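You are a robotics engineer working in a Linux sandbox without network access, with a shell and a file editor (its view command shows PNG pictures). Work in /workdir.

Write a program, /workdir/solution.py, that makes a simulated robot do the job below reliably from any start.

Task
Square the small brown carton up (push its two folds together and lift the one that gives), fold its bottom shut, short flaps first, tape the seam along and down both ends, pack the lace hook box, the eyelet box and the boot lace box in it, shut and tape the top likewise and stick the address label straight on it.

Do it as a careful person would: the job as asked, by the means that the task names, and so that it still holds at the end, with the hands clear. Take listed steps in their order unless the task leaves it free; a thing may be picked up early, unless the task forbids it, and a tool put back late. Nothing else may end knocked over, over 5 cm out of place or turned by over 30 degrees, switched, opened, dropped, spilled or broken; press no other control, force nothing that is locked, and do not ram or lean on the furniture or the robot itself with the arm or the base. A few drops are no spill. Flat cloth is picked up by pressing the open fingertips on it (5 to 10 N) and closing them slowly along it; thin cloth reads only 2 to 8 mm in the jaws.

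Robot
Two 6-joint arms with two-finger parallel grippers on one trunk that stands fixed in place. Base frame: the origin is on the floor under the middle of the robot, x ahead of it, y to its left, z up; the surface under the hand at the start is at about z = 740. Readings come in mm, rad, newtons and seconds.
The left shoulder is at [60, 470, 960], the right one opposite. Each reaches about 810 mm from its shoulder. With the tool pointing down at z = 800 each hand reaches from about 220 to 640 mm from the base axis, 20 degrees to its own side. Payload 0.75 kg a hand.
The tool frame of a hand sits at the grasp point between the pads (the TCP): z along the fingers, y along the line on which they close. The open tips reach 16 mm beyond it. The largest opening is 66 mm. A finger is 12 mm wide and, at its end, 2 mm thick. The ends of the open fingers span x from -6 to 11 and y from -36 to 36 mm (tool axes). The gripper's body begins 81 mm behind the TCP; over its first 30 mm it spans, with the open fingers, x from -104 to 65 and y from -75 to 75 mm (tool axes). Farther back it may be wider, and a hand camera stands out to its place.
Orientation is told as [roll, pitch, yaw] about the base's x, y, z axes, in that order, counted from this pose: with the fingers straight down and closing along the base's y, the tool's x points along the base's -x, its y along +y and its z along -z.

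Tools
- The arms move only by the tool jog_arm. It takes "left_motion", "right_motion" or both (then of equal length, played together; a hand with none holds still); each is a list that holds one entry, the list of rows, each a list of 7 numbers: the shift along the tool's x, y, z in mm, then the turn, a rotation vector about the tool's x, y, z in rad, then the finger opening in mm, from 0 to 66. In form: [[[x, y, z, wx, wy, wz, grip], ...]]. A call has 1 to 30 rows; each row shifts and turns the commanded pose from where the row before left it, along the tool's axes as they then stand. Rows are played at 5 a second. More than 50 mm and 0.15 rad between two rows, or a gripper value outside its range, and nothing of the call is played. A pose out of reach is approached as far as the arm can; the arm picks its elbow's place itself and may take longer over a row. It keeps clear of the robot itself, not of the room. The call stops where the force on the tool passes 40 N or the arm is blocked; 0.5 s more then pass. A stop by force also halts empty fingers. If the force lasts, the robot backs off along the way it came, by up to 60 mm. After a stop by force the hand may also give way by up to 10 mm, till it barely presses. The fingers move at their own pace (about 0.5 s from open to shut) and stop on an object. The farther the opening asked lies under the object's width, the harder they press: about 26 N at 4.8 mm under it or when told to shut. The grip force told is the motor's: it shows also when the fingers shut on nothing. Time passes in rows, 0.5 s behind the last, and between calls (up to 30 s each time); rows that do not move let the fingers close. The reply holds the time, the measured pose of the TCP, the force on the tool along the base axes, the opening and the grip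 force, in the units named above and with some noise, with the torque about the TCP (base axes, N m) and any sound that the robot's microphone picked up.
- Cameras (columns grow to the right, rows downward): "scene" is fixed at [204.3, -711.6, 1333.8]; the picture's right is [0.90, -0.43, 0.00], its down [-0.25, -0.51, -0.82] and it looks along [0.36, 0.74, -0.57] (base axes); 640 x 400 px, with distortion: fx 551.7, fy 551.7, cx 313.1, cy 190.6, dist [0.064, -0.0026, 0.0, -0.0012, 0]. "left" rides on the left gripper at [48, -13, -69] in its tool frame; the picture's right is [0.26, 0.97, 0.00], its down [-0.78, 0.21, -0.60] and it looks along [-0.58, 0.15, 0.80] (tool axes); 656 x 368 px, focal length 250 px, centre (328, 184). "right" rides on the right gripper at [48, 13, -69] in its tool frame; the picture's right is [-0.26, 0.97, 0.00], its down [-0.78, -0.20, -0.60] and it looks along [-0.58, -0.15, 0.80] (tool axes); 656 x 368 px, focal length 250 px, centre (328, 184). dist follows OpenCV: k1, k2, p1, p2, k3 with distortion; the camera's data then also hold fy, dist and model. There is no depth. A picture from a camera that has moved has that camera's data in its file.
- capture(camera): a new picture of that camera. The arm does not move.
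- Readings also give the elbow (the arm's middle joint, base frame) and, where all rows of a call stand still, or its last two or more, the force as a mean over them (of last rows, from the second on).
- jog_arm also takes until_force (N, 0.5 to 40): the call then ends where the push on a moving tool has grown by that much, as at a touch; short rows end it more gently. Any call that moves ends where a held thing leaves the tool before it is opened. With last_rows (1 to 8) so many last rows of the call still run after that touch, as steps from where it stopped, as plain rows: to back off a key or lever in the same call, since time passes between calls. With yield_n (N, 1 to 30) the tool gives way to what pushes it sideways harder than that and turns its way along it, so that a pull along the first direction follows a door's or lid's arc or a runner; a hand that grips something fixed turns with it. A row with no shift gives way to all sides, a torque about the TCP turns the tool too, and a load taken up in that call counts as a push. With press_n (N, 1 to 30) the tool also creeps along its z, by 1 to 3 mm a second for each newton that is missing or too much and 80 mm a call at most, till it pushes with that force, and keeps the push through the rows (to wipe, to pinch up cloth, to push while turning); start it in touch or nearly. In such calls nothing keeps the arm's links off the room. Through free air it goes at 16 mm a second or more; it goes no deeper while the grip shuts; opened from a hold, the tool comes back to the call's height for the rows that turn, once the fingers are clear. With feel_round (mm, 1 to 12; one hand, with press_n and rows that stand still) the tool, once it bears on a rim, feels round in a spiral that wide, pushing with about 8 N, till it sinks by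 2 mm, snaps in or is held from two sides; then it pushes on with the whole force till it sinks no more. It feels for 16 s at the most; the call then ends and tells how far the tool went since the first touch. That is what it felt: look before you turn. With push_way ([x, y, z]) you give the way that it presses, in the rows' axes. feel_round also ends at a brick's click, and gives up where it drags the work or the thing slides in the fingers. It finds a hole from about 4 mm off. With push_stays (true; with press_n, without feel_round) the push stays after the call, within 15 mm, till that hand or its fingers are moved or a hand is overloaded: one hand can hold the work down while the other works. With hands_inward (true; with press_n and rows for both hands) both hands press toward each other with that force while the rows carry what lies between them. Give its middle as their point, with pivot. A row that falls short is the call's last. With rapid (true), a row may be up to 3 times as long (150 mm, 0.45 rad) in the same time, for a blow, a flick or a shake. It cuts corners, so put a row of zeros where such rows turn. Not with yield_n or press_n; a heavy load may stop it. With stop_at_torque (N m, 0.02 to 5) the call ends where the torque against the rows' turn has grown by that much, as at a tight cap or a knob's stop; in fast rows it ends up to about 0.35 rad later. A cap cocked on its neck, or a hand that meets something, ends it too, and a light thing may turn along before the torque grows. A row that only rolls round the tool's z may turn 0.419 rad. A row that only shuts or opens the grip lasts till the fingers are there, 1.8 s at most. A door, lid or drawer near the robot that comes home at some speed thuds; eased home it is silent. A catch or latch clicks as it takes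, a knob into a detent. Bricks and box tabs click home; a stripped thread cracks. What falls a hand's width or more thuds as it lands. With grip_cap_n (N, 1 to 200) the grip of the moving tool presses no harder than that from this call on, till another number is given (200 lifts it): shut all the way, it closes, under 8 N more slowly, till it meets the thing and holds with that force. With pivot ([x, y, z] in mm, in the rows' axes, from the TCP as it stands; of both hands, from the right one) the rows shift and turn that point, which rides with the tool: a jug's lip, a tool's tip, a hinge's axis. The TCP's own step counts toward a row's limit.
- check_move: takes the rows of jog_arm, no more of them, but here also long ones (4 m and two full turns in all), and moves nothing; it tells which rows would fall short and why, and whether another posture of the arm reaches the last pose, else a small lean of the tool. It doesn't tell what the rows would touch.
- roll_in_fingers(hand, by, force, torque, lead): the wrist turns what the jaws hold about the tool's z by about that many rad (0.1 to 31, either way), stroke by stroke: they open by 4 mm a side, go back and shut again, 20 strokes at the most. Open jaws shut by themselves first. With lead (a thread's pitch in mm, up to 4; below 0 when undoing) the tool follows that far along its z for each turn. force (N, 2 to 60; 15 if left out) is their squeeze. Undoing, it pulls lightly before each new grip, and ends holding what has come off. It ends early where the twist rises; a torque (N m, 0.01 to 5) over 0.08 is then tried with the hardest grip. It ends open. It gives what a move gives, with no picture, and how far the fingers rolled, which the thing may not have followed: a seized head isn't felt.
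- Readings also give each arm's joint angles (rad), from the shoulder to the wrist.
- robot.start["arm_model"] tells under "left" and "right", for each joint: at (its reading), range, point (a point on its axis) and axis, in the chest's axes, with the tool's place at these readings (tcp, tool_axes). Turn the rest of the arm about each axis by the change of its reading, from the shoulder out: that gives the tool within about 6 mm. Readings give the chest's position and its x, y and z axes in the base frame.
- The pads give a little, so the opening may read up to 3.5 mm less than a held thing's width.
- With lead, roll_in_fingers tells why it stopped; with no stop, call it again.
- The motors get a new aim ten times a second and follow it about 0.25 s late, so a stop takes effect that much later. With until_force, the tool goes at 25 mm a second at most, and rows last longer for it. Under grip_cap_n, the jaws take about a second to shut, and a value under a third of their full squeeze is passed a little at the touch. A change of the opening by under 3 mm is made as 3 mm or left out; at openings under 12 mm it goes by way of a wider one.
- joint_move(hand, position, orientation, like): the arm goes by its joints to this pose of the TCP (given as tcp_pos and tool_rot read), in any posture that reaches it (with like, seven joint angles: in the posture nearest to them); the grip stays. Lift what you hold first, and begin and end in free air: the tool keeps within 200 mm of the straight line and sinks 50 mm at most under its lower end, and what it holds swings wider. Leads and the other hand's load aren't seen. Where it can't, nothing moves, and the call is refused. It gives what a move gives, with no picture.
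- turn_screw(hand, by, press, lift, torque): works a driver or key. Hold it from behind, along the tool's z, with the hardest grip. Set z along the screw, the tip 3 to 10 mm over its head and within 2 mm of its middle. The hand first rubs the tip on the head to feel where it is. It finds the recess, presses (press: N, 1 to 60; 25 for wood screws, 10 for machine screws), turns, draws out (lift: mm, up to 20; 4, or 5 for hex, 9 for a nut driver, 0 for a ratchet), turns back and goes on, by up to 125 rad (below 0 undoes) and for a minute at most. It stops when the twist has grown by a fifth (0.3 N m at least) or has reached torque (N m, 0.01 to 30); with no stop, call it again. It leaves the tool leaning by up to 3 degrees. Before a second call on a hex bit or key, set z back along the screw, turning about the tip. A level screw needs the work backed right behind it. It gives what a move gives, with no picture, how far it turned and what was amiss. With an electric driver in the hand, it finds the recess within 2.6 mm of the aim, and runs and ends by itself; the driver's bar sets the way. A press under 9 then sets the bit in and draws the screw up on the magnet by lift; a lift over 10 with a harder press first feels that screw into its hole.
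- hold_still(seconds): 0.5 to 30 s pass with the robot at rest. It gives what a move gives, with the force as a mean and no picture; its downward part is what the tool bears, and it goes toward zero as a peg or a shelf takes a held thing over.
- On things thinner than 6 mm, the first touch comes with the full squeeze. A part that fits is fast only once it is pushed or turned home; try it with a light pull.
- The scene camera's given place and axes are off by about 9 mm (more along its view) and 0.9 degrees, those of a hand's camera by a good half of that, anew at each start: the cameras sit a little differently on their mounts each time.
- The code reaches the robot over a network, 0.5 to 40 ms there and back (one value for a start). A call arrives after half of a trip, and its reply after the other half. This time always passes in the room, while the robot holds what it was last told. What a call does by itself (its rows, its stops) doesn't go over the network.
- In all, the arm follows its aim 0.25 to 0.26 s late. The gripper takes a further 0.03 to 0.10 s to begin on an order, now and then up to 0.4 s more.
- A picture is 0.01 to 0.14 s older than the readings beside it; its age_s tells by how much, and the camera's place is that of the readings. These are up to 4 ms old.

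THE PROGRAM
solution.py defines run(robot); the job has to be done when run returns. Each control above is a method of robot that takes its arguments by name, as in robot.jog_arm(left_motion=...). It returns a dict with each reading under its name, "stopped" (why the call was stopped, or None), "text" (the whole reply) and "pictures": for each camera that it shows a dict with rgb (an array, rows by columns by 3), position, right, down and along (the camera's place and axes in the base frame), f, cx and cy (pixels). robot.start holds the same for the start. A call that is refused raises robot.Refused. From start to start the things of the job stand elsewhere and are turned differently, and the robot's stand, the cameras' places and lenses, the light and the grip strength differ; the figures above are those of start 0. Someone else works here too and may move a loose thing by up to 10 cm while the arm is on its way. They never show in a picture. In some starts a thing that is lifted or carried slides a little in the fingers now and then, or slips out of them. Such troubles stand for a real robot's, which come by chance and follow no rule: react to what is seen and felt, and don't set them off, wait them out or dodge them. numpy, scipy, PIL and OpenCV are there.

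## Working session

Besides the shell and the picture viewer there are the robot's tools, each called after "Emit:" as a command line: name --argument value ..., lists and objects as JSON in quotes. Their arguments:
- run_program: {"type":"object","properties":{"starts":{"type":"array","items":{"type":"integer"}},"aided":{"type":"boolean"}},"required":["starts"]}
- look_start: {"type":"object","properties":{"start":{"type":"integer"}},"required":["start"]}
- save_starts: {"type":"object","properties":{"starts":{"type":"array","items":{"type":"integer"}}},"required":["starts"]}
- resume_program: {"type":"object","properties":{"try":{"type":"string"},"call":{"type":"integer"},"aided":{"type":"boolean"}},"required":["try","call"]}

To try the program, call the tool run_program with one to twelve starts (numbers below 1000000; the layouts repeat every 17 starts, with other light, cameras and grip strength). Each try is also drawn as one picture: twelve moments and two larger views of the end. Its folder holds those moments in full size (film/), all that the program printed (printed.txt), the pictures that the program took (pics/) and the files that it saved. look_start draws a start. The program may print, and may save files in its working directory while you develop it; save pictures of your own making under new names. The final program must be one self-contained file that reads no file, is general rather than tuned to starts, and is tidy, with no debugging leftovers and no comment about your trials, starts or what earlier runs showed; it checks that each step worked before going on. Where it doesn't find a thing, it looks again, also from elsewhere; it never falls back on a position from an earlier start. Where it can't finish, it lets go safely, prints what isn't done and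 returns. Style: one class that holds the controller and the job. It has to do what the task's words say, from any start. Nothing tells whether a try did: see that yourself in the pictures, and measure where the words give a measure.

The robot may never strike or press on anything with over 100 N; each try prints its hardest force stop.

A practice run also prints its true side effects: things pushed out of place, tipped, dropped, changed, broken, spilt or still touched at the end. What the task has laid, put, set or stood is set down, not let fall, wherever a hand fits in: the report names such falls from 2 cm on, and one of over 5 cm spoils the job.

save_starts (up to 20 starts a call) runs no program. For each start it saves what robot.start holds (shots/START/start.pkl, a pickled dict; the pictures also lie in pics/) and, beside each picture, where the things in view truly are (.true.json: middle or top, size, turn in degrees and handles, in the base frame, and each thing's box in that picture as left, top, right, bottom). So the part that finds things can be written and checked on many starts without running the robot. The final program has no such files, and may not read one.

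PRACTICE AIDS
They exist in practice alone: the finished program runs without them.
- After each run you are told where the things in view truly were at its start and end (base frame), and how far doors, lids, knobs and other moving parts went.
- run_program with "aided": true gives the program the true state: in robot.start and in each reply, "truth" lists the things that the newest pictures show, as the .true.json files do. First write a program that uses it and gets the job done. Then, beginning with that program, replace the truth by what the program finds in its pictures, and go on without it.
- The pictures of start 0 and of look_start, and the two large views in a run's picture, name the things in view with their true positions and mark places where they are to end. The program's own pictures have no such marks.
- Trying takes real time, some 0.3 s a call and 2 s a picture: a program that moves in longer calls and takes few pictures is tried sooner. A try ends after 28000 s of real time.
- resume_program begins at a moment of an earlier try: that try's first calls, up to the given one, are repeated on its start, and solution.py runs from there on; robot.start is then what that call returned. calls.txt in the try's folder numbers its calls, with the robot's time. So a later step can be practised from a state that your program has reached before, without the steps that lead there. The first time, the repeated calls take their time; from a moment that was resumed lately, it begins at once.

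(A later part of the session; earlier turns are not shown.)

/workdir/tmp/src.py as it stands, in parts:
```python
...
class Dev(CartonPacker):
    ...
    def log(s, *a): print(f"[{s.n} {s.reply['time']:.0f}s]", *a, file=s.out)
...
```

```bash
cd /workdir && for r in 188; do a=$(grep -n "===== crease2" runs/098_start$r/log.txt | head -1 | cut -d: -f1); b=$(grep -n "===== tape2" runs/098_start$r/log.txt | head -1 | cut -d: -f1); sed -n ${a},${b}p runs/098_start$r/log.txt | grep -v "\.settle" | sed "s/'leftB': 90, //; s/'frontB': 90, //; s/'backB': 90, //; s/'rightB': 90, //; s/tilt 90 //; s/  */ /g" | cut -c1-235; done
```

```text
[696 1334s] ===== crease2
[696 1334s] choose right (1, 0) room 19 [ 45. 48. 35. 7. 97. -96.] 0.0s
[698 1338s] .fold_short_flap:1423 R tip[434.5 -56.5 891.4] m[-0.9 -0.5 -1.6] F[20 21 2] 
[702 1342s] .fold_short_flap:1427 R tip[417.3 -80.2 896.8] m[2.5 2.3 0.8] F[16 17 1] TRUE [ 366.2 -182.9 792. ] 52.0 W 87.7 {'rightT': 7}
[703 1343s] .fold_short_flap:1427 R tip[410.7 -89.7 895.5] m[4.7 4.2 6.5] F[15 16 4] w35.0 g0.0 TRUE [ 362.2 -188.9 792. ] 52.0 W 87.7 {'rightT': 17}
[704 1345s] .fold_short_flap:1427 R tip[406 -95.6 885.6] m[5.2 5.1 10.6] F[14 14 6] TRUE [ 356.2 -195.9 792. ] 52.0 W 87.7 {'rightT': 25}
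[705 1346s] .fold_short_flap:1427 R tip[405.5 -96.4 868.1] m[6.2 6.3 11.1] F[5 8 13] w65.3 g0.1 TRUE [ 351.2 -201.9 792. ] 52.0 W 87.7 {'rightT': 38}
[706 1348s] .fold_short_flap:1433 R tip[402.1 -101.3 897.4] m[2.8 1.3 0.4] F[-2 -2 -8] TRUE [ 344.2 -210.9 792. ] 52.0 W 87.7 {'rightT': 16}
[707 1349s] .fold_short_flap:1434 R tip[402.2 -102.8 986.1] m[3 -0.2 -0.9] F[-2 -2 -7] 
[711 1357s] measure carton [93, 94] from [ 365.9 -178.3 52.2 92.3 3.1 25. 0.3 13. ] to [ 342.7 -206.9 51.6 90.8 2.4 20.3 1.3 2. ] sup 0.90 sh 0.85 TRUE [ 344.2 -210.9 792. ] 52.0 W 87.7 {'rightT': 16}
[711 1357s] choose right (1, 0) room 68 [ 37. -17. 129. 7. 70. -107.] 0.0s
[713 1365s] .fold_short_flap:1423 R tip[237.4 -307.8 891.7] m[-2.5 -3.5 -1.3] F[1 1 6] 
[716 1368s] .fold_short_flap:1427 R tip[259.7 -279.1 895.1] m[-1 -0.9 -0.9] F[-8 -9 -3] w20.4 g0.1 TRUE [ 349.2 -203.9 792. ] 52.0 W 87.7 {'leftT': 8, 'rightT': 16}
[717 1370s] .fold_short_flap:1427 R tip[270.2 -265.9 890.5] m[0.5 0.9 1.5] F[-10 -8 4] TRUE [ 354.2 -197.9 792. ] 52.0 W 87.7 {'leftT': 21, 'rightT': 16}
[718 1371s] .fold_short_flap:1427 R tip[276.6 -259.1 878 ] m[1.6 1 3 ] F[-8 -9 6] w50.3 g0.1 TRUE [ 361.2 -189.9 792. ] 52.0 W 87.7 {'leftT': 35, 'rightT': 16}
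[719 1372s] .fold_short_flap:1427 R tip[281.2 -253.9 860.8] m[4.6 4.3 3.8] F[2 2 12] TRUE [ 365.2 -184.9 792. ] 52.0 W 87.7 {'leftT': 59, 'rightT': 16}
[720 1374s] .fold_short_flap:1433 R tip[278.3 -257.4 897.5] m[1.7 0.7 0.5] F[-1 -1 -9] TRUE [ 368.2 -180.9 792. ] 52.0 W 87.7 {'leftT': 27, 'rightT': 16}
[721 1376s] .fold_short_flap:1434 R tip[277.2 -258.9 986.8] m[0.6 -0.8 -0.2] F[0 -1 -7] 
[725 1383s] measure carton [95, 96] from [ 342.7 -206.9 51.6 90.8 2.4 20.3 1.3 25. ] to [ 362.5 -183.8 52.1 97.4 3.7 17.2 0.4 10. ] sup 0.81 sh 0.97 TRUE [ 368.2 -180.9 792. ] 52.0 W 87.7 {'leftT': 27, 'rightT': 16}
[725 1383s] choose right (1, 0) room 34 [ 45. 45. 41. 7. 95. -96.] 0.0s
[728 1392s] .fold_short_flap:1423 R tip[427.8 -64.7 891 ] m[-3.5 -1.6 -2 ] F[4 4 6] 
[731 1396s] .fold_short_flap:1427 R tip[413.5 -88 898.7] m[2.8 1.6 2.7] F[14 17 2] 
[732 1397s] .fold_short_flap:1427 R tip[404.9 -97.5 894.7] m[3.1 3.5 5.7] F[15 16 1] TRUE [ 365.2 -182.9 792. ] 52.0 W 87.7 {'leftT': 27, 'rightT': 29}
[733 1398s] .fold_short_flap:1427 R tip[400.8 -103.3 886.6] m[4.3 4.5 11.6] F[13 13 5] w50.3 g0.0 TRUE [ 361.2 -187.9 792. ] 52.0 W 87.7 {'leftT': 27, 'rightT': 40}
[734 1400s] .fold_short_flap:1427 R tip[399.1 -105.8 864 ] m[4.1 3.9 7 ] F[3 3 10] TRUE [ 356.2 -193.9 792. ] 52.0 W 87.7 {'leftT': 27, 'rightT': 62}
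[735 1402s] .fold_short_flap:1427 R tip[400.5 -105.5 825.4] m[6.1 5.1 16.4] F[5 5 22] TRUE [ 356.2 -193.9 792. ] 52.0 W 87.7 {'leftT': 27, 'rightT': 114}
[736 1409s] .fingers:513 R tip[400.5 -105.6 825.2] m[6.1 4.9 16.2] F[2 2 20] w38.2 g24.9 TRUE [ 365.2 -182.9 792. ] 52.0 W 87.7 {'leftT': 27, 'rightT': 114}
[737 1424s] .wait 65.6 38.1 24.7 TRUE [ 365.2 -182.9 792. ] 52.0 W 87.7 {'leftT': 27, 'rightT': 115}
[738 1427s] .fingers:513 R tip[400.4 -105.9 819.9] m[6 4.6 10.9] F[-2 -4 11] 
[739 1428s] .fold_short_flap:1433 R tip[398.2 -109.4 851.7] m[3.8 1.2 2.7] F[-2 -2 -7] TRUE [ 365.2 -182.9 792. ] 52.0 W 87.7 {'leftT': 27, 'rightT': 81}
[740 1430s] .fold_short_flap:1434 R tip[399 -110.3 942.6] m[4.6 0.2 3.6] F[-2 -2 -7] TRUE [ 365.2 -182.9 792. ] 52.0 W 87.7 {'leftT': 27, 'rightT': 69}
[744 1437s] measure carton [97, 98] from [ 362.5 -183.8 52.1 97.4 3.7 90. 0.4 10. ] to [ 361.8 -182.8 51.5 93.4 2.8 90. 1. 10. ] sup 0.87 sh 0.94 TRUE [ 365.2 -182.9 792. ] 52.0 W 87.7 {'leftT': 27, 'rightT': 69}
[744 1437s] choose right (1, 0) room 68 [ 39. -11. 124. 7. 69. -105.] 0.0s
[746 1445s] .fold_short_flap:1423 R tip[255.9 -282.8 891.6] m[-2.3 -2 -1.4] F[1 0 5] 
[750 1449s] .fold_short_flap:1427 R tip[279.5 -255.4 897.1] m[0.4 -0.8 1.1] F[-7 -7 -3] 
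[751 1450s] .fold_short_flap:1427 R tip[287.5 -243.1 890 ] m[-0.6 0.2 1 ] F[-9 -7 1] TRUE [ 365.2 -182.9 792. ] 52.0 W 87.7 {'leftT': 32, 'rightT': 69}
[752 1452s] .fold_short_flap:1427 R tip[294.1 -235.2 877.1] m[0.7 1.4 2.1] F[-7 -6 4] TRUE [ 366.2 -181.9 792. ] 52.0 W 87.7 {'leftT': 52, 'rightT': 68}
[753 1453s] .fold_short_flap:1427 R tip[298.2 -231.6 860.5] m[3.3 3.1 3.5] F[3 3 9] TRUE [ 369.2 -178.9 792. ] 52.0 W 87.7 {'leftT': 70, 'rightT': 68}
[754 1456s] .fold_short_flap:1427 R tip[298 -232.7 810.8] m[2.4 1.2 1.8] F[4 2 8] TRUE [ 369.2 -178.9 792. ] 52.0 W 87.7 {'leftT': 122, 'rightT': 68}
[755 1457s] !! jog_arm ['stopped in row 2 (right hand): the held thing left the tool; the commanded pose is now the measured one'] [-0.3 0.2 -0.4] [1.3 1.8 1.2]
[755 1457s] .fingers:513 R tip[296.4 -233.5 809.6] m[0 0 0] F[1 2 1] w17.9 g4.1 TRUE [ 374.7 -173.9 792. ] 50.0 W 87.7 {'leftT': 154, 'rightT': 68}
[756 1473s] .wait 65.6 17.7 4.3 TRUE [ 374.7 -173.9 792. ] 50.0 W 87.7 {'leftT': 155, 'rightT': 68}
[757 1475s] .fingers:513 R tip[296.3 -233.3 809.6] m[-0.1 0.2 0 ] F[-0 -1 1] TRUE [ 374.7 -173.9 792. ] 50.0 W 87.7 {'leftT': 129, 'rightT': 68}
[758 1477s] .fold_short_flap:1433 R tip[295.6 -234.9 847.8] m[-0.8 -1.4 -1.7] F[-2 -2 -8] TRUE [ 374.7 -173.9 792. ] 50.0 W 87.7 {'leftT': 94, 'rightT': 68}
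[759 1478s] .fold_short_flap:1434 R tip[294.4 -233.5 935.9] m[-2 -0.1 -3.6] F[-1 -0 -7] 
[768 1495s] measure carton [99, 100, 101] from [ 361.8 -182.8 51.5 93.4 2.8 90. 1. 90. ] to [ 373.4 -172.7 50.3 92.9 3.6 90. -0.3 90. ] sup 0.90 sh 0.92 TRUE [ 374.7 -173.9 792. ] 50.0 W 87.7 {'leftT': 94, 'rightT': 68}
[769 1496s] SAVED /workdir/tmp/ck/1496.3_3828_-5990_crease2 call 769
[769 1496s] ===== tape2
```

```bash
cd /workdir && cat > dev/sg.sh <<'E'
#!/bin/bash
# sg.sh RUN from to : log lines of calls from..to, short
awk -v a=$2 -v b=$3 '{n=substr($1,2)+0; if(n>=a&&n<=b) print}' /workdir/runs/$1/log.txt | grep -v "\.settle\|SAVED" | sed "s/'leftB': 90, //; s/'frontB': 90, //; s/'backB': 90, //; s/'rightB': 90,* *//; s/tilt 90 //; s/  */ /g; s/'//g; s/\[ /[/g; s/\. / /g; s/\.\]/]/g" | cut -c1-${W:-220}
E
chmod +x dev/sg.sh; dev/sg.sh 098_start193 680 800 | grep -v set_down
```

```text
[683 1376s] measure tape gun [106, 107] from [473.6 -523 -27 769 ] to [470.3 -529.3 -30.1 769 ] sup 0.75 sh 0.93 TRUE [465.0, -530.0, 769.0] -30.0 tilt 0
[683 1376s] choose right ((45, 55), 0) room 13 [14 39 63 35 106 -127] 0.0s
[685 1384s] choose left ((38, 36), 0) room 31 [83 40 67 -52 45 75] 0.0s
[687 1390s] .face_flaps:1386 L tip[269.1 -165.8 889.8] m[0.7 0.6 -1.7] F[-3 19 2] R tip[438.3 -238.9 898.4] m[0.5 -1.7 -2.1] F[2 0 4] 
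[691 1395s] .shut_long_flaps:1457 L tip[294.8 -193.6 890.5] m[-7.4 -0.9 5.8] F[-9 24 4] R tip[407 -213.2 894.3] m[5.3 -3.9 4.6] F[19 2 1] TRUE [356.6 -194.4 792 ] 52.0 W 87.2 {leftT: 92, frontT: 26, backT: 25, rightT: 89
[692 1398s] .shut_long_flaps:1463 L tip[290.7 -185.6 891.9] m[-1.5 -0.6 1.8] F[3 -26 -3] R tip[389.9 -198.2 875 ] m[2.4 0 10 ] F[13 3 4] TRUE [356.6 -194.4 792 ] 52.0 W 87.2 {leftT: 92, frontT: 18, backT: 54, rightT: 89}
[693 1400s] .shut_long_flaps:1463 L tip[286.9 -181.6 892.8] m[-1.8 0.6 1.6] F[2 -25 -4] R tip[384.9 -192.3 844.8] m[-0.3 4.1 2.6] F[-7 -2 14] w49.2 g0.1 TRUE [356.6 -194.4 792 ] 52.0 W 87.2 {leftT: 92, frontT: 13, backT:
[694 1404s] .shut_long_flaps:1463 L tip[318.1 -211.1 861.9] m[-2.7 -4.1 17.1] F[-5 19 8] R tip[385.2 -192.3 844.7] m[-0 4.2 2.5] F[-6 -2 15] TRUE [356.6 -194.4 792 ] 52.0 W 87.2 {leftT: 92, frontT: 75, backT: 90, rightT:
[695 1405s] .shut_long_flaps:1465 L tip[322.2 -225.7 861.9] m[1.5 -0.8 14.3] F[5 -23 -3] R tip[385 -192.2 844.7] m[-0.1 4.3 2.5] F[-5 -2 14] TRUE [356.6 -194.4 792 ] 52.0 W 87.2 {leftT: 92, frontT: 79, backT: 90, rightT:
[696 1406s] .shut_long_flaps:1466 L tip[330 -242.6 860.2] m[0.5 -3.2 12.6] F[-7 26 6] R tip[385 -192.3 844.7] m[-0.1 4.2 2.5] F[-6 -2 14] TRUE [356.6 -194.4 792 ] 52.0 W 87.2 {leftT: 92, frontT: 80, backT: 90, rightT: 90
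[697 1408s] .shut_long_flaps:1467 L tip[331.8 -239.7 849.2] m[2.2 -0.4 1.6] F[2 -10 21] R tip[385.1 -192.4 844.6] m[-0 4.1 2.4] F[-6 -1 13] TRUE [356.6 -194.4 792 ] 52.0 W 87.2 {leftT: 92, frontT: 90, backT: 90, rightT: 
[701 1412s] measure carton [108, 109] from [358.4 -194.6 52.2 94 90 90 90 90 ] to [356.4 -199.5 53.3 92.1 90 90 90 90 ] sup 0.96 sh 0.99 TRUE [356.6 -194.4 792 ] 52.0 W 87.2 {leftT: 92, frontT: 90, backT: 90, rightT: 90}
[701 1412s] choose right (24,) room 11 [19 9 156 58 -46 -15] 0.0s
[703 1419s] measure tape gun [110] from [470.3 -529.3 -30.1 769 ] to [472.4 -530.8 -30.5 769 ] sup 0.77 sh 0.96 TRUE [465.0, -530.0, 769.0] -30.0 tilt 0
[704 1420s] .fetch_gun:1521 L tip[331.8 -239.2 849.3] m[2.3 0.1 1.7] F[1 -4 21] R tip[403.9 -511.6 763.8] m[3.1 -2.7 -2 ] F[-4 -1 10] 
[706 1422s] .fetch_gun:1523 L tip[331.8 -239.2 849.3] m[2.3 0.1 1.7] F[1 -5 22] R tip[403.9 -510.6 753.1] m[-0.3 0.3 -0.7] F[-4 2 10] 
[707 1424s] .fetch_gun:1524 L tip[331.8 -239.1 849.1] m[2.3 0.2 1.5] F[1 -4 21] R tip[418.9 -520.1 750.3] m[-4.3 2 -3.5] F[-7 2 2] 
[708 1425s] .fetch_gun:1526 L tip[331.8 -239.1 849.1] m[2.3 0.2 1.5] F[2 -4 21] R tip[407.7 -516.3 750.2] m[-5 -0.5 -3.5] F[5 0 -3] 
[712 1430s] .fingers:513 L tip[331.8 -239.1 849.1] m[2.3 0.3 1.5] F[1 -3 22] R tip[413.1 -517.3 755.6] m[0.4 -1.4 1.8] F[0 1 1] w21.6 g33.0 
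[713 1431s] .fetch_gun:1534 L tip[331.9 -239.1 849.1] m[2.4 0.3 1.5] F[-0 -2 21] R tip[576.6 -654.2 795.7] m[-0.6 -3 -0.3] F[5 1 -18] w21.6 g32.6 ROLLER[-228.5 -454.6 -57.7] turned[0.2 1.8 0 ] axle[-0.3 57.3] 
[714 1435s] .fetch_gun:1535 L tip[331.8 -238.9 849 ] m[2.2 0.4 1.4] F[-1 -2 22] R tip[487.6 -680.5 819.9] m[2.4 -0.2 -0.7] F[1 2 -15] w21.6 g33.0 ROLLER[-294.3 -403.4 -25.8] turned[0.2 2 0.2] axle[-54.1 11.9] 
[714 1435s] choose right (78, -45) room 13 [30 14 78 36 78 56] 0.0s
[715 1439s] !! jog_arm ["right hand out of reach, approached as far as the arm can: row 13 (row 13: the arm cant take that pose from this posture; short by 18.0 mm and 0.052 rad)"] [-0.2 -1.3 22.6] [3.9 6.8 -12 ]
[720 1450s] .start_tape:1629 L tip[331.9 -238.7 849.1] m[2.3 0.6 1.5] F[0 -1 21] R tip[436.7 -97.3 804 ] m[1.6 1.7 2 ] F[-17 -11 -10] w21.6 g33.2 ROLLER[121.5 8.1 -38.3] turned[0.2 2 -0.6] axle[1.6 -1.8] 
[722 1450s] measure (card, amber, red, cloth) [111] from [0 0 0 0] to [0.7 7.8 -0.2 -14.2] sup 0.74 sh 0.77 
[722 1450s] SIGHT aside -3
[722 1450s] TROUBLE tape2 the gun has turned in the fingers @shut_and_tape>start_tape>sight_gun>sight_gun
[726 1469s] .return_gun:1688 L tip[331.8 -238.8 849.2] m[2.3 0.6 1.6] F[0 0 21] R tip[569.4 -644.4 798.5] m[0.8 1.7 2.5] F[-4 -2 7] w21.6 g32.9 ROLLER[-227.6 -443.1 -56.7] turned[0 2.3 -0.8] axle[-0.3 57.3] 
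[734 1477s] .fingers:513 L tip[331.8 -238.7 849.1] m[2.3 0.6 1.5] F[-0 1 21] R tip[411.2 -513.2 773.6] m[2.3 0.4 3.2] F[1 2 -10] 
[735 1477s] .return_gun:1692 L tip[331.8 -238.7 849.1] m[2.3 0.6 1.5] F[-0 -0 21] R tip[401.9 -511.6 769.2] m[-0.2 -2 1.8] F[7 0 6] 
[736 1478s] .return_gun:1693 L tip[331.8 -238.7 849.1] m[2.3 0.6 1.5] F[0 1 22] R tip[396.9 -511.1 841.2] m[-3.4 -2.6 0.8] F[6 1 -12] 
[738 1485s] .fingers:513 L tip[331.8 -238.7 849.1] m[2.3 0.6 1.5] F[-1 0 21] 
[741 1495s] .fingers:513 R tip[382.3 -470.2 1101.4] m[1.2 -0.2 1.8] F[-1 -2 -2] TRUE [356.6 -194.4 792 ] 52.0 W 87.2 {leftT: 92, frontT: 53, backT: 53, rightT: 90}
[744 1501s] .fingers:513 L tip[384.4 468 1097.8] m[3.3 -2 -1.9] F[7 -1 1] 
[753 1518s] measure carton [112, 113, 114] from [356.4 -199.5 53.3 92.1 90 90 90 90 ] to [357.3 -193.6 52.6 93 90 90 56 90 ] sup 0.92 sh 0.96 TRUE [356.6 -194.4 792 ] 52.0 W 87.2 {leftT: 92, frontT: 53, backT: 53, rightT
[753 1518s] ===== tape2
[757 1522s] measure tape gun [115, 116] from [472.4 -530.8 -30.5 769 ] to [465.6 -539.1 -29.9 769 ] sup 0.77 sh 0.93 TRUE [460.0, -540.0, 769.0] -30.0 tilt 0
[757 1522s] choose right ((45, 55), 0) room 14 [14 38 63 35 106 -127] 0.0s
[759 1530s] choose left ((38, 36), 0) room 30 [84 39 67 -53 46 75] 0.0s
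[761 1536s] .face_flaps:1386 L tip[269.9 -164.3 890.6] m[2.2 0.6 -0.9] F[-3 19 2] R tip[436.9 -236.7 898.3] m[0.7 0.1 -2.2] F[5 1 4] 
[765 1540s] .shut_long_flaps:1457 L tip[284.8 -176.3 892.4] m[0.2 1.5 0.7] F[-3 21 2] R tip[419 -222.6 901 ] m[0.6 0.5 1.3] F[18 4 -3] 
[766 1543s] .shut_long_flaps:1463 L tip[291.3 -180.1 890.8] m[-0.4 3.2 0.7] F[-3 22 2] R tip[386.8 -198.2 869.1] m[1.1 -0.1 4.1] F[15 5 -2] TRUE [356.6 -194.4 792 ] 52.0 W 87.2 {leftT: 92, frontT: 53, backT: 60, rightT: 
[767 1546s] .shut_long_flaps:1463 L tip[289 -178.6 890.2] m[0.9 2 -0.9] F[5 -26 -4] R tip[384.3 -193.9 845.4] m[1 2.4 3.2] F[5 3 12] w49.4 g0.1 TRUE [356.6 -194.4 792 ] 52.0 W 87.2 {leftT: 92, frontT: 53, backT: 90, righ
[768 1550s] .shut_long_flaps:1463 L tip[318 -207.7 855.7] m[-2.4 -2.5 10.9] F[-4 21 8] R tip[384.3 -194.1 845.2] m[0.9 2.3 3 ] F[4 1 14] w49.2 g0.1 TRUE [356.6 -194.4 792 ] 52.0 W 87.2 {leftT: 92, frontT: 82, backT: 90, 
[769 1551s] .shut_long_flaps:1465 L tip[318.2 -224.2 854.7] m[-1.6 -0.4 7.2] F[4 -23 -5] R tip[384.4 -194 845.2] m[1 2.4 3 ] F[4 1 14] w49.2 g0.1 TRUE [356.6 -194.4 792 ] 52.0 W 87.2 {leftT: 92, frontT: 85, backT: 90, ri
[770 1552s] .shut_long_flaps:1466 L tip[326.7 -239.7 856.2] m[-1.9 -1.1 8.6] F[-6 25 6] R tip[384.4 -194.1 845.2] m[1 2.3 3 ] F[4 1 14] w49.2 g0.1 TRUE [356.6 -194.4 792 ] 52.0 W 87.2 {leftT: 92, frontT: 83, backT: 90, r
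[771 1554s] .shut_long_flaps:1467 L tip[327.5 -238.1 849.1] m[-1.2 0.4 1.5] F[-0 -3 21] R tip[384.4 -194.1 845.1] m[1 2.2 2.9] F[3 1 13] w49.2 g0.1 TRUE [356.6 -194.4 792 ] 52.0 W 87.2 {leftT: 92, frontT: 90, backT: 90, 
[775 1558s] measure carton [117, 118] from [357.3 -193.6 52.6 93 90 90 90 90 ] to [356.5 -199.8 53.3 92.1 90 90 90 90 ] sup 0.96 sh 0.99 TRUE [356.6 -194.4 792 ] 52.0 W 87.2 {leftT: 92, frontT: 90, backT: 90, rightT: 90}
[775 1558s] choose right (24,) room 11 [16 9 158 54 -46 -13] 0.0s
[777 1565s] measure tape gun [119] from [465.6 -539.1 -29.9 769 ] to [460.2 -538.1 -31.3 769 ] sup 0.63 sh 0.95 TRUE [460.0, -540.0, 769.0] -30.0 tilt 0
[778 1566s] .fetch_gun:1521 L tip[328.2 -237.9 849.2] m[-0.4 0.6 1.6] F[-2 4 22] R tip[389.1 -514.3 765.8] m[0.2 0.8 -0 ] F[-4 1 8] 
[779 1567s] .fetch_gun:1523 L tip[328.3 -237.9 849.2] m[-0.3 0.6 1.6] F[-2 4 21] R tip[392 -517.7 753.6] m[-0.3 -0.5 -0.2] F[-4 2 10] 
[780 1569s] .fetch_gun:1524 L tip[328.4 -237.9 849.2] m[-0.2 0.7 1.6] F[-1 4 22] R tip[411.3 -527.9 751.1] m[0.2 0.8 -2.7] F[-5 1 -6] 
[781 1570s] .fetch_gun:1526 L tip[328.5 -237.9 849.2] m[-0.2 0.7 1.6] F[0 4 22] R tip[402.6 -526.2 751.3] m[-1.8 -1.5 -2.5] F[6 -1 -5] 
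[785 1574s] .fingers:513 L tip[328.7 -237.9 849.1] m[0 0.7 1.5] F[-1 2 24] R tip[407.6 -524.2 756.8] m[3.1 0.5 3 ] F[4 1 0] w21.6 g33.3 
[786 1576s] .fetch_gun:1534 L tip[329 -237.8 849.1] m[0.4 0.8 1.5] F[-1 2 22] R tip[562.7 -661.4 796 ] m[-0.6 -1.4 0 ] F[6 -1 -18] w21.6 g33.0 ROLLER[-243.4 -441 -61.3] turned[0.8 2.5 0.1] axle[-1 57.2] 
[787 1580s] .fetch_gun:1535 L tip[329.1 -237.7 849.1] m[0.5 0.8 1.5] F[-0 3 22] R tip[472.5 -688.3 822.4] m[1.7 -0.5 1.8] F[2 1 -15] w21.6 g32.8 ROLLER[-305.1 -391.9 -21.8] turned[0.1 2.7 0.2] axle[-53.9 11.9] 
[787 1580s] choose right (78, -45) room 13 [30 14 78 37 79 56] 0.0s
[790 1594s] .start_tape:1629 L tip[329.5 -237.8 849.1] m[0.8 0.7 1.5] F[-1 1 22] R tip[436.8 -99.4 803 ] m[1.6 -0.2 1 ] F[-16 -12 -10] w21.6 g32.8 ROLLER[115.1 17.9 -33.6] turned[-0.5 4.3 -1.4] axle[2.9 -4 ] 
[794 1596s] measure (card, amber, red, cloth) [120] from [0 0 0 0] to [0.5 7.2 0 -13.4] sup 0.72 sh 0.79 
[794 1596s] SIGHT aside -3
[794 1596s] TROUBLE tape2 the gun has turned in the fingers @shut_and_tape>start_tape>sight_gun>sight_gun
[799 1620s] .return_gun:1688 L tip[329.6 -237.8 849.1] m[0.9 0.7 1.5] F[0 0 22] R tip[563.9 -654.8 798.5] m[1.3 0 2.5] F[-3 -2 6] w21.6 g32.9 ROLLER[-240.2 -438.9 -67.9] turned[0.8 4.3 -0.8] axle[-0.6 57.2] 
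```

```bash
cd /workdir && cat dev/t46.py; cat dev/pic.py; python3 dev/t46.py 098 2>&1 | tail -40
```

```text
exec(open('/workdir/dev/t22.py').read().split("if __name__")[0])
from PIL import Image
ims=[]
for d in sorted(sum((glob.glob('/workdir/runs/'+a+'*') for a in sys.argv[1:]),[])):
  s,S,V=lazy(d); L=open(d+'/log.txt').read().split('\n')
  for i,x in enumerate(S):
    if not(x['stage'] in('wall1','sight') and x['cam']=='scene'): continue
    v=V(i); s.reply=x['reply']; s.snap=lambda c:v; at=x['things']['carton']; up=x['T']['small brown carton']['centre'][2]>830
    s.stands(upturned_carton if up else upright_carton,at,TABLE+FLAP+2*HIGH if up else TABLE+CARD+2*HIGH-1)
    got={}
    def measure(views,thing,guess):
        a,sup=CartonPacker.measure(s,views,thing,guess); got.update(a=a,sup=sup,sh=thing.shape(a)); return a,sup
    s.measure=measure; s.aside=-3; s.retries=9; s.sight_gun()
    tr=[re.search(r'ROLLER\[([^]]*)\] turned\[([^]]*)\]',l) for l in L if l.startswith('[') and 'ROLLER' in l and x['n']-3<=int(l[1:].split()[0])<x['n']]
    print(d[-3:],x['n'],got['a'],round(got['sup'],2),'off %.1f'%(-3-s.aside),'TRUE',tr and (tr[-1][1],tr[-1][2]))
    im=cv2.resize(v.rgb,None,fx=2,fy=2,interpolation=cv2.INTER_CUBIC)
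    for px,_ in s.outlines(v,s.lens(v),got['sh'][-2:]): cv2.polylines(im,[np.round(px*2+.5).astype(np.int32)],True,(0,255,255),1)
    c=np.clip(px.mean(0)*2,[110,170],[1170,600]).astype(int); ims.append(im[c[1]-170:c[1]+190,c[0]-100:c[0]+100])
while len(ims)%8 and len(ims)>8: ims.append(ims[0]*0)
Image.fromarray(np.vstack([np.hstack(ims[k:k+8]) for k in range(0,len(ims),8)])).save('/workdir/tmp/v.png')
import sys,glob,os
sys.path.insert(0,'/workdir/dev'); from sheet import sheet
# pic.py RUN cols scale idx...   (idx as in the log's measure lists)
d=glob.glob('/workdir/runs/'+sys.argv[1]+'*')[0]
F=sorted([f for f in glob.glob(d+'/pics/*.png') if not os.path.basename(f).startswith('000_')],key=lambda f:int(os.path.basename(f).split('_')[0]))
sheet([F[int(i)] for i in sys.argv[4:]],'/workdir/tmp/v.png',int(sys.argv[2]),float(sys.argv[3]))
187 292 [ 1.3  3.4 -0.2  0.8] 0.66 off -1.3 TRUE ('120.8 -1.3 -50 ', '-0.7 -0 -0.6')
187 726 [ 34.8  55.4 -12.7 -16. ] 0.26 off 0.0 TRUE ('115.7  9.5 -46.7', '0.3 2.2 -1.3')
187 864 [ 19.1  28.1  -4.3 -15.6] 0.25 off 0.0 TRUE ('121.4 -0.8 -40.2', '-0.5 0.2 -0.7')
188 272 [ 1.5  1.9 -2.7 -3.8] 0.9 off -21.3 TRUE ('123 -19.2 -42.7', '-1.3 -2.8 -1.1')
188 411 [-7.1 14.9  0.3 -0. ] 0.88 off -17.8 TRUE ('120.7 -2.3 -48.6', '-0.7 0 -1.4')
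189 280 [ 2.2 -1.  -1.6 -1.4] 0.73 off -8.5 TRUE ('126.5 -1.2 -43.2', '-2.4 0.8 -0.6')
189 707 [10.6  2.2  0.  -0.2] 0.17 off 0.0 TRUE ('121.7  1.1 -38.3', '-0.9 1.2 -0.3')
190 303 [ 0.5  0.9 15.  15.7] 0.98 off 71.2 TRUE ('119.3 68.4 -36.5', '1.1 10 -1.6')
190 417 [-1.5  0.3 15.8 15.9] 0.98 off 72.5 TRUE ('126.8  1.1 -49.2', '0.3 -0.3 -0.4')
190 911 [ 2.8 -0.5  0.4  5.9] 0.16 off 0.0 TRUE ('120.9  8.9 -41.7', '0.4 2 -1.3')
191 287 [ 0.  -3.2 -3.6 -2.2] 0.78 off -11.6 TRUE ('127.4 -0.3 -40.5', '-2.5 0.3 0.1')
191 631 [ 14.3   0.5 -13.7 -47.3] 0.29 off 0.0 TRUE ('125.3 13.6 -39.2', '-2  3.8 -0 ')
192 274 [-0.2  1.7 -4.3  0.2] 0.87 off -8.6 TRUE ('126.4 -6.6 -44.3', '-1 -0.7 -0.1')
192 622 [  8.   -0.2 -15.9 -11.8] 0.18 off 0.0 TRUE ('123.5 -4 -43.1', '-0.1 -0.2 -0.5')
193 328 [-0.5  2.7  0.2 -1.7] 0.9 off -11.1 TRUE ('122.2 12.9 -36.1', '-1.4 3.1 -0.5')
193 722 [30.4  0.2  0.1  0.2] 0.18 off 0.0 TRUE ('119.2  7.9 -41.1', '-1.2 2.2 -0.3')
193 794 [27.1  0.1 -0.  -0.1] 0.2 off 0.0 TRUE ('117.5 19.8 -37.6', '-0.7 4.5 -1.1')
193 863 [28.6  0.  -0.   0.5] 0.21 off 0.0 TRUE ('120.9  2.8 -43.4', '0.9 0.6 0.3')
193 942 [29.5  0.1  0.1  0.2] 0.21 off 0.0 TRUE ('116.4 11.7 -38 ', '1.4 2.4 -0 ')
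193 1016 [29.8  0.4 -0.  -1. ] 0.18 off 0.0 TRUE ('116  18.9 -50.5', '0.3 3.6 -0.8')
194 280 [ 1.8  0.7 -0.9  0.2] 0.79 off -1.3 TRUE ('119.5  2.3 -43.5', '2.1 0.4 -1.3')
194 661 [4.3 8.7 9.5 5.8] 0.16 off 0.0 TRUE ('117.6  4.6 -40.1', '-1.1 1.3 -0.7')
195 273 [-1.  -2.2 -6.  -0.1] 0.85 off -8.7 TRUE ('126.2  3.3 -44.2', '0.1 0.7 -0.5')
195 656 [  6.8 -43.1  16.1  59.6] 0.43 off 0.0 TRUE ('123.9 -1.9 -49.1', '-0.9 0 -0.4')
196 301 [-1.5 -3.   3.1 -0.2] 0.85 off 1.0 TRUE ('128.3  5.1 -45 ', '0.6 1.9 -0.5')
196 686 [ 19.6  18.5 -21.9 -20.3] 0.18 off 0.0 TRUE ('118.4 -10.7 -41 ', '-1.3 -0.7 -0.5')
197 290 [-0.3 -0.9 -6.6  0.7] 0.88 off -7.7 TRUE ('125.8 -8.5 -45.2', '1.4 -1.2 -0.1')
198 294 [ 0.4 -0.1  0.2 -0.7] 0.82 off -4.4 TRUE ('123.9  6.1 -42.6', '-1.7 1.7 -0.6')
198 686 [60.6  6.1 -0.3 -0.2] 0.1 off 0.0 TRUE ('124.6 -6.1 -45.3', '-0.3 -0.8 -0.2')
```

```bash
cd /workdir && cat src/30_vision.py src/80_job.py
```

```text
    # -------------------------------------------------------------------------------------------------- pictures

    def snap(self, camera):
        """A new picture, freed of distortion and of the camera's colour cast."""
        picture = self.robot.capture(camera=camera)['pictures'][camera]
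        rgb = picture['rgb']
        place = picture['position'], np.c_[picture['right'], picture['down'], picture['along']]
        view = Record(camera=camera, f=picture['f'], centre=np.array([picture['cx'], picture['cy']]), scores={},
                      weight=1.0 if camera in SIDE else 0.35)
        if 'dist' in picture:
            matrix = np.array([[view.f, 0, picture['cx']], [0, picture['fy'], picture['cy']], [0, 0, 1]])
            rgb = cv2.undistort(rgb, matrix, np.array(picture['dist']), None, matrix * [1, view.f / picture['fy'], 1])
        if camera in SIDE:
            p, axes = self.read_pose(camera)
            point, turned = self.nominal.setdefault(camera, (axes.T @ (place[0] - p), axes.T @ place[1]))
            view.q = self.read_joints(camera, tip_at(place[0], place[1] @ turned.T, point))
        self.nominal.setdefault(camera, place)
        smooth = cv2.GaussianBlur(rgb.astype(np.float32), (0, 0), 0.8) + 4
        view.chroma, view.bright = np.log(smooth[..., [0, 2]] / smooth[..., [1]]), smooth.max(2)
        mat = (view.chroma[..., 0] < -0.1) & (view.chroma[..., 1] < 0.05) & (view.bright > 60) & (view.bright < 250)
        known = self.mat_colour.setdefault(camera, [])
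        view.white = 1.2 * np.median(view.bright[mat]) if mat.mean() > 0.03 else 190
        if mat.mean() > 0.03:
            known.append(np.median(view.chroma[mat], 0))
        view.chroma -= np.median(known, 0) if known else (-0.25, -0.2)
        return view

    def lens(self, view):
        """Where the camera truly was, and its axes."""
        mount, (p, axes) = self.mount[view.camera], self.nominal[view.camera]
        p, axes = p + mount[:3], turn(mount[3:]) @ axes
        if view.camera == 'scene':
            return p, axes
        tcp, tool = forward(view.camera, view.q + self.arm[view.camera].offset)
        return tcp + tool @ p, tool @ axes

    @staticmethod
    def project(view, lens, points):
        local = (points - lens[0]) @ lens[1]
        return view.centre + view.f * local[..., :2] / np.maximum(local[..., 2:], 1)

    @staticmethod
    def evidence(view, colours):
        """For each pixel: 1 where it has one of the colours, -1 where it has not, 0 where the dark robot may be."""
        if colours not in view.scores:
            away = {name: np.min([np.hypot(view.chroma[..., 0] - a, view.chroma[..., 1] - b) for a, b in shades], 0)
                    for name, shades in COLOURS.items()}
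            light, score = view.bright / view.white, -1

            def nearness(names):
                own, rest = ([away[name] for name in away if (name in names) == wanted] for wanted in (True, False))
                return np.clip((np.min(rest, 0) - np.min(own, 0)) / 0.25, -1, 1)

            grey = nearness({'white'})
            if set(colours) - {'white'}:
                score = nearness(set(colours) - {'white'}) * np.clip((view.bright - 32) / 22, 0, 1)
                score *= np.where(grey > 0, np.clip(10 * light - 4.5, 0, 1), 1)
            if 'white' in colours:
                score = np.maximum(score, np.minimum(grey, np.clip((light - 0.92) / 0.2, -(len(colours) == 1), 1)))
            view.scores[colours] = score.astype(np.float32)
        return view.scores[colours]

    def outlines(self, view, lens, parts):
        """The outline of each part in the picture, and each of its corners as a mix of the part's points."""
        found = []
        for part in parts:
            depth, mix = (part - lens[0]) @ lens[1][:, 2] - 12, np.eye(len(part))
            if depth.min() < 0:
                i, j = np.nonzero((depth[:, None] >= 0) & (depth < 0))
                t = (depth[i] / (depth[i] - depth[j]))[:, None]
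                mix = np.vstack([mix[depth >= 0], mix[i] * (1 - t) + mix[j] * t])
            pixels = self.project(view, lens, mix @ part).astype(np.float32)
            hull = cv2.convexHull(pixels, returnPoints=False)[:, 0] if len(mix) else []
            found.append((pixels[hull], mix[hull]))
        return found

    @staticmethod
    def silhouette(view, outlines):
        mask = np.zeros(view.bright.shape, np.uint8)
        for pixels, _ in outlines:
            if len(pixels):
                cv2.fillConvexPoly(mask, np.round(pixels * 8).astype(np.int32), 1, shift=3)
        return mask

    def share(self, views, colours, parts):
        """Of the pixels in which the parts should show, the share that has the colours."""
        scores = np.concatenate([self.evidence(view, colours)[self.silhouette(
            view, self.outlines(view, self.lens(view), parts)) > 0] for view in views])
        return (scores > 0.3).sum() / max(20, (np.abs(scores) > 0.3).sum())

    def edges(self, view, colours, parts, reach):
        """Pair points on the silhouette's rim with the picture's edges within this many pixels of them."""
        lens, points = self.lens(view), np.vstack(parts)
        outlines, first, mixes, normals = self.outlines(view, lens, parts), 0, [np.zeros((0, len(points)))], [[0, 0]]
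        for part, (pixels, mix) in zip(parts, outlines):
            for i in range(len(pixels)):
                side = pixels[i] - pixels[i - 1]
                count = int(min(np.hypot(*side) / 5 + 0.6, 70))
                t = (np.arange(count)[:, None] + 0.5) / max(count, 1)
                mixes.append(np.zeros((count, len(points))))
                mixes[-1][:, first:first + len(part)] = mix[i - 1] * (1 - t) + mix[i] * t
                normals += [np.array([side[1], -side[0]]) / (np.hypot(*side) + 1e-9)] * count
            first += len(part)
        mix, normal = np.vstack(mixes), np.reshape(normals[1:], (-1, 2))
        pixel = self.project(view, lens, mix @ points)
        rim = map_coordinates(self.silhouette(view, outlines), (pixel + 1.8 * normal).T[::-1], order=0, cval=1) == 0
        mix, normal, pixel = mix[rim], normal[rim], pixel[rim]
        offsets = np.arange(-reach - 3, reach + 3.1, 0.5)
        line = pixel[:, None] + normal[:, None] * offsets[:, None]
        profile = map_coordinates(self.evidence(view, colours), line.T[::-1], order=1).T
        window = np.lib.stride_tricks.sliding_window_view(profile, 13, axis=1)
        inner, outer = window[..., :5].mean(2), window[..., 8:].mean(2)
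        fall = np.minimum(inner, -outer)
        best = (fall - 0.25 * np.abs(offsets[6:-6]) / reach - 0.3 * np.abs(window[..., 6])).argmax(1)
        each = np.arange(len(best))
        good = fall[each, best] > 0.4
        crossing = offsets[6 + best] + 0.25 * np.clip(window[each, best, 2:11].sum(1), -4, 4)
        middle = window[:, window.shape[1] // 2]
        in_sight = good | (np.minimum(np.abs(middle[:, 1]), np.abs(middle[:, 11])) > 0.5)
        return Record(view=view, mix=mix[good], normal=normal[good], in_sight=in_sight.sum(),
                      level=((pixel * normal).sum(1) + crossing)[good])

    def slips(self, edges, parts):
        """By how many pixels the rim of the parts lies off each edge."""
        pixels = self.project(edges.view, self.lens(edges.view), edges.mix @ np.vstack(parts))
        return (pixels * edges.normal).sum(1) - edges.level

    def align(self, views, colours, shape, guess, spread, reaches):
        """Fit a shape's parameters to the edges; gives them, and the share of the rim in sight that lies on one."""
        free, at = np.flatnonzero(spread), np.array(guess, float)
        scale = np.array(spread, float)[free]

        def residuals(values):
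            at[free] = values
            parts = shape(at)
            slips = [self.slips(edges, parts) * edges.view.weight / max(1, reach / 5) for edges in paired]
            soft = np.concatenate(slips)
            return np.r_[np.sign(soft) * np.sqrt(np.log1p(soft ** 2)), 2 * (values - np.take(guess, free)) / scale]

        for reach in reaches:
            paired = [self.edges(view, colours, shape(at), reach) for view in views]
            at[free] = least_squares(residuals, at[free].copy(), x_scale=scale, diff_step=None, max_nfev=12).x
        close = sum((np.abs(self.slips(edges, shape(at))) < 2).sum() * edges.view.weight for edges in paired)
        return at, close / max(25, sum(edges.in_sight * edges.view.weight for edges in paired))

    def climb(self, views, colours, shape, guess, spread):
        """Shift a shape's parameters step by step till it covers as much of its colours as it can; flaps also leap."""
        lenses = [self.lens(view) for view in views]

        def cover(at):
            parts = shape(at)
            return sum(view.weight * float(np.vdot(self.evidence(view, colours), self.silhouette(
                view, self.outlines(view, lens, parts)))) for view, lens in zip(views, lenses))

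        at, best = np.array(guess, float), cover(guess)
        for size in (1, 0.5, 6, 3, 1, 0.5, 0.25, 0.12, 0.06):
            for _ in range(8):
                before = best
                for i, sign in product(np.flatnonzero(spread)[4 * (size > 1):], (1, -1)):
                    trial = at + np.eye(len(at))[i] * sign * size * spread[i]
                    trial[4:] = np.clip(trial[4:], -25, 90)
                    value = cover(trial)
                    if value > best + 15 * size:
                        at, best = trial, value
                if best == before:
                    break
        return at

    def plan_view(self, views, colours, z):
        """The evidence as it falls on a level plane over the table, in cells of 5 mm; also the cells' places."""
        cells = np.stack(np.meshgrid(np.arange(160, 720, 5.0), np.arange(-800, 520, 5.0), [z], indexing='ij'), 3)[:, :, 0]
        seen = np.array([map_coordinates(self.evidence(view, colours), self.project(
            view, self.lens(view), cells).T[::-1], order=1).T for view in views])
        return seen.sum(0) / np.maximum(np.abs(seen).sum(0), 1), cells

    def scan(self, views, thing):
        """Search the table for the place and yaw at which a thing that shows all the marking colours fits best."""
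        z = min(np.vstack(thing.shape(thing.at))[:, 2].max() - 3, TABLE + 80)
        seen, cells = self.plan_view(views, thing.colours, z)
        marked = [np.maximum(self.plan_view(views, (mark,), z)[0], 0) for mark in thing.marks]
        best = -np.inf, thing.at
        for yaw in thing.yaws:
            inside = np.zeros((121, 121), np.uint8)
            for part in thing.shape(np.r_[0, 0, yaw, thing.at[3:]]):
                cv2.fillConvexPoly(inside, cv2.convexHull(np.round(part[:, 1::-1] / 5 + 60).astype(np.int32)), 1)
            near = cv2.dilate(inside, np.ones((7, 7), np.uint8))
            match = cv2.filter2D(seen, -1, 1.5 * inside - 0.5 * near, borderType=cv2.BORDER_CONSTANT)
            for mark in marked:
                match *= np.minimum(1, cv2.filter2D(mark, -1, near / (0.15 * inside.sum())))
            if match.max() > best[0]:
                best = match.max(), np.r_[cells.reshape(-1, 3)[match.argmax(), :2], yaw, thing.at[3:]]
        return best[1]

    def measure(self, views, thing, guess):
        """Fit a thing to the views, starting from a guess; gives the fit and its support."""
        rough = np.maximum(self.climb(views, thing.colours, thing.shape, guess, thing.spread), thing.least)
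        at, support = self.align(views, thing.colours, thing.shape, rough, thing.spread, (7, 4, 3))
        return np.maximum(at, thing.least), support

    def vantage(self, hand, target, azimuth, dip, distance, roll=0):
        """The pose from which the hand's camera sees the target in this direction, clear of the fingers."""
        axes = pointing(azimuth, dip, roll) @ spin(1, np.radians(14))
        return tip_at(target - distance * pointing(azimuth, dip)[:, 2], axes, np.array([48, 13 * SIDE[hand], -69]))

    def peek(self, hand, target, azimuth, dip, distance):
        """A picture of the target from as near to this direction and distance as the arm gets."""
        changes = product((0, 15, -15, 35, -35, 60, -60, 90, -90), (0, 12, -12, 25, -25), (0, 40, -40, 90, 160),
                          (0, 30, -30, 70, -70))
        ranked = sorted(changes, key=lambda change: np.abs(change) @ [1, 1.2, 0.35, 0.5])
        self.prepare(hand, ((None, [self.vantage(hand, target, azimuth + a, dip + b, distance + c, roll)])
                            for a, b, c, roll in ranked), enough=20)
        return self.snap(hand)

    # -------------------------------------------------------------------------------------------------- the job

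    def steps(self):
        return [('finding the things', self.survey),
                ('making room', self.push_board),
                ('squaring the carton up', self.square_up),
                ('standing the carton on its top flaps', self.stand_up),
                ('folding the short bottom flaps', self.start_short_flaps),
                ('creasing the short bottom flaps', self.crease_short_flaps),
                ('placing the carton for taping', partial(self.shift_carton, BOTTOM_SPOT)),
                ('shutting and taping the bottom', self.shut_and_tape),
                ('turning the carton over', self.turn_over),
                ('placing the carton for packing', partial(self.shift_carton, TOP_SPOT)),
                *((f'packing the {name}', partial(self.pack, name)) for name in GOODS),
                ('folding the short top flaps', self.crease_short_flaps),
                ('shutting and taping the top', self.shut_and_tape),
                ('sticking the label on', self.stick_label)]

    def let_go(self, hand):
        """Put back what the hand holds, or else open it where it is, and take it out of the way."""
        arm = self.arm[hand]
        if arm.held and self.width(hand) < 12:
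            self.put_down(hand)
        if not arm.held and self.width(hand) > 1:
            self.fingers(hand, min(66, self.width(hand) + 12))
        with suppress(RuntimeError):
            self.withdraw(hand)
        if arm.held:
            name, thing = arm.held
            self.return_gun() if name == 'tape gun' else self.lay_down(hand, thing.at)
        self.park(hand)

    def recover(self):
        """After a step has failed: free both hands, see how the carton now stands, and put it right."""
        for hand in ('right', 'left') * 2:
            with suppress(Exception):
                self.let_go(hand)
        if 'carton' in self.things:
            with suppress(Exception):
                self.inspect('carton', 'right', 'left')
        if self.spot is not None and not (self.label_hold or self.arm['right'].held or self.arm['left'].held):
            for wall in (3, 0, 2, 1):
                with suppress(Exception):
                    self.push_back(wall)

    def attempt(self, title, step):
        for self.retries in range(5):
            try:
                step()
                return True
            except Exception as trouble:
                print(f'Trouble in {title}: {trouble}.')
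                self.recover()
        return False

    def work(self):
        steps = self.steps()
        while steps and self.attempt(*steps[0]):
            steps.pop(0)
        print('Not done: ' + '; '.join(title for title, _ in steps) + '.' if steps else 'The carton is packed and labelled.')
```

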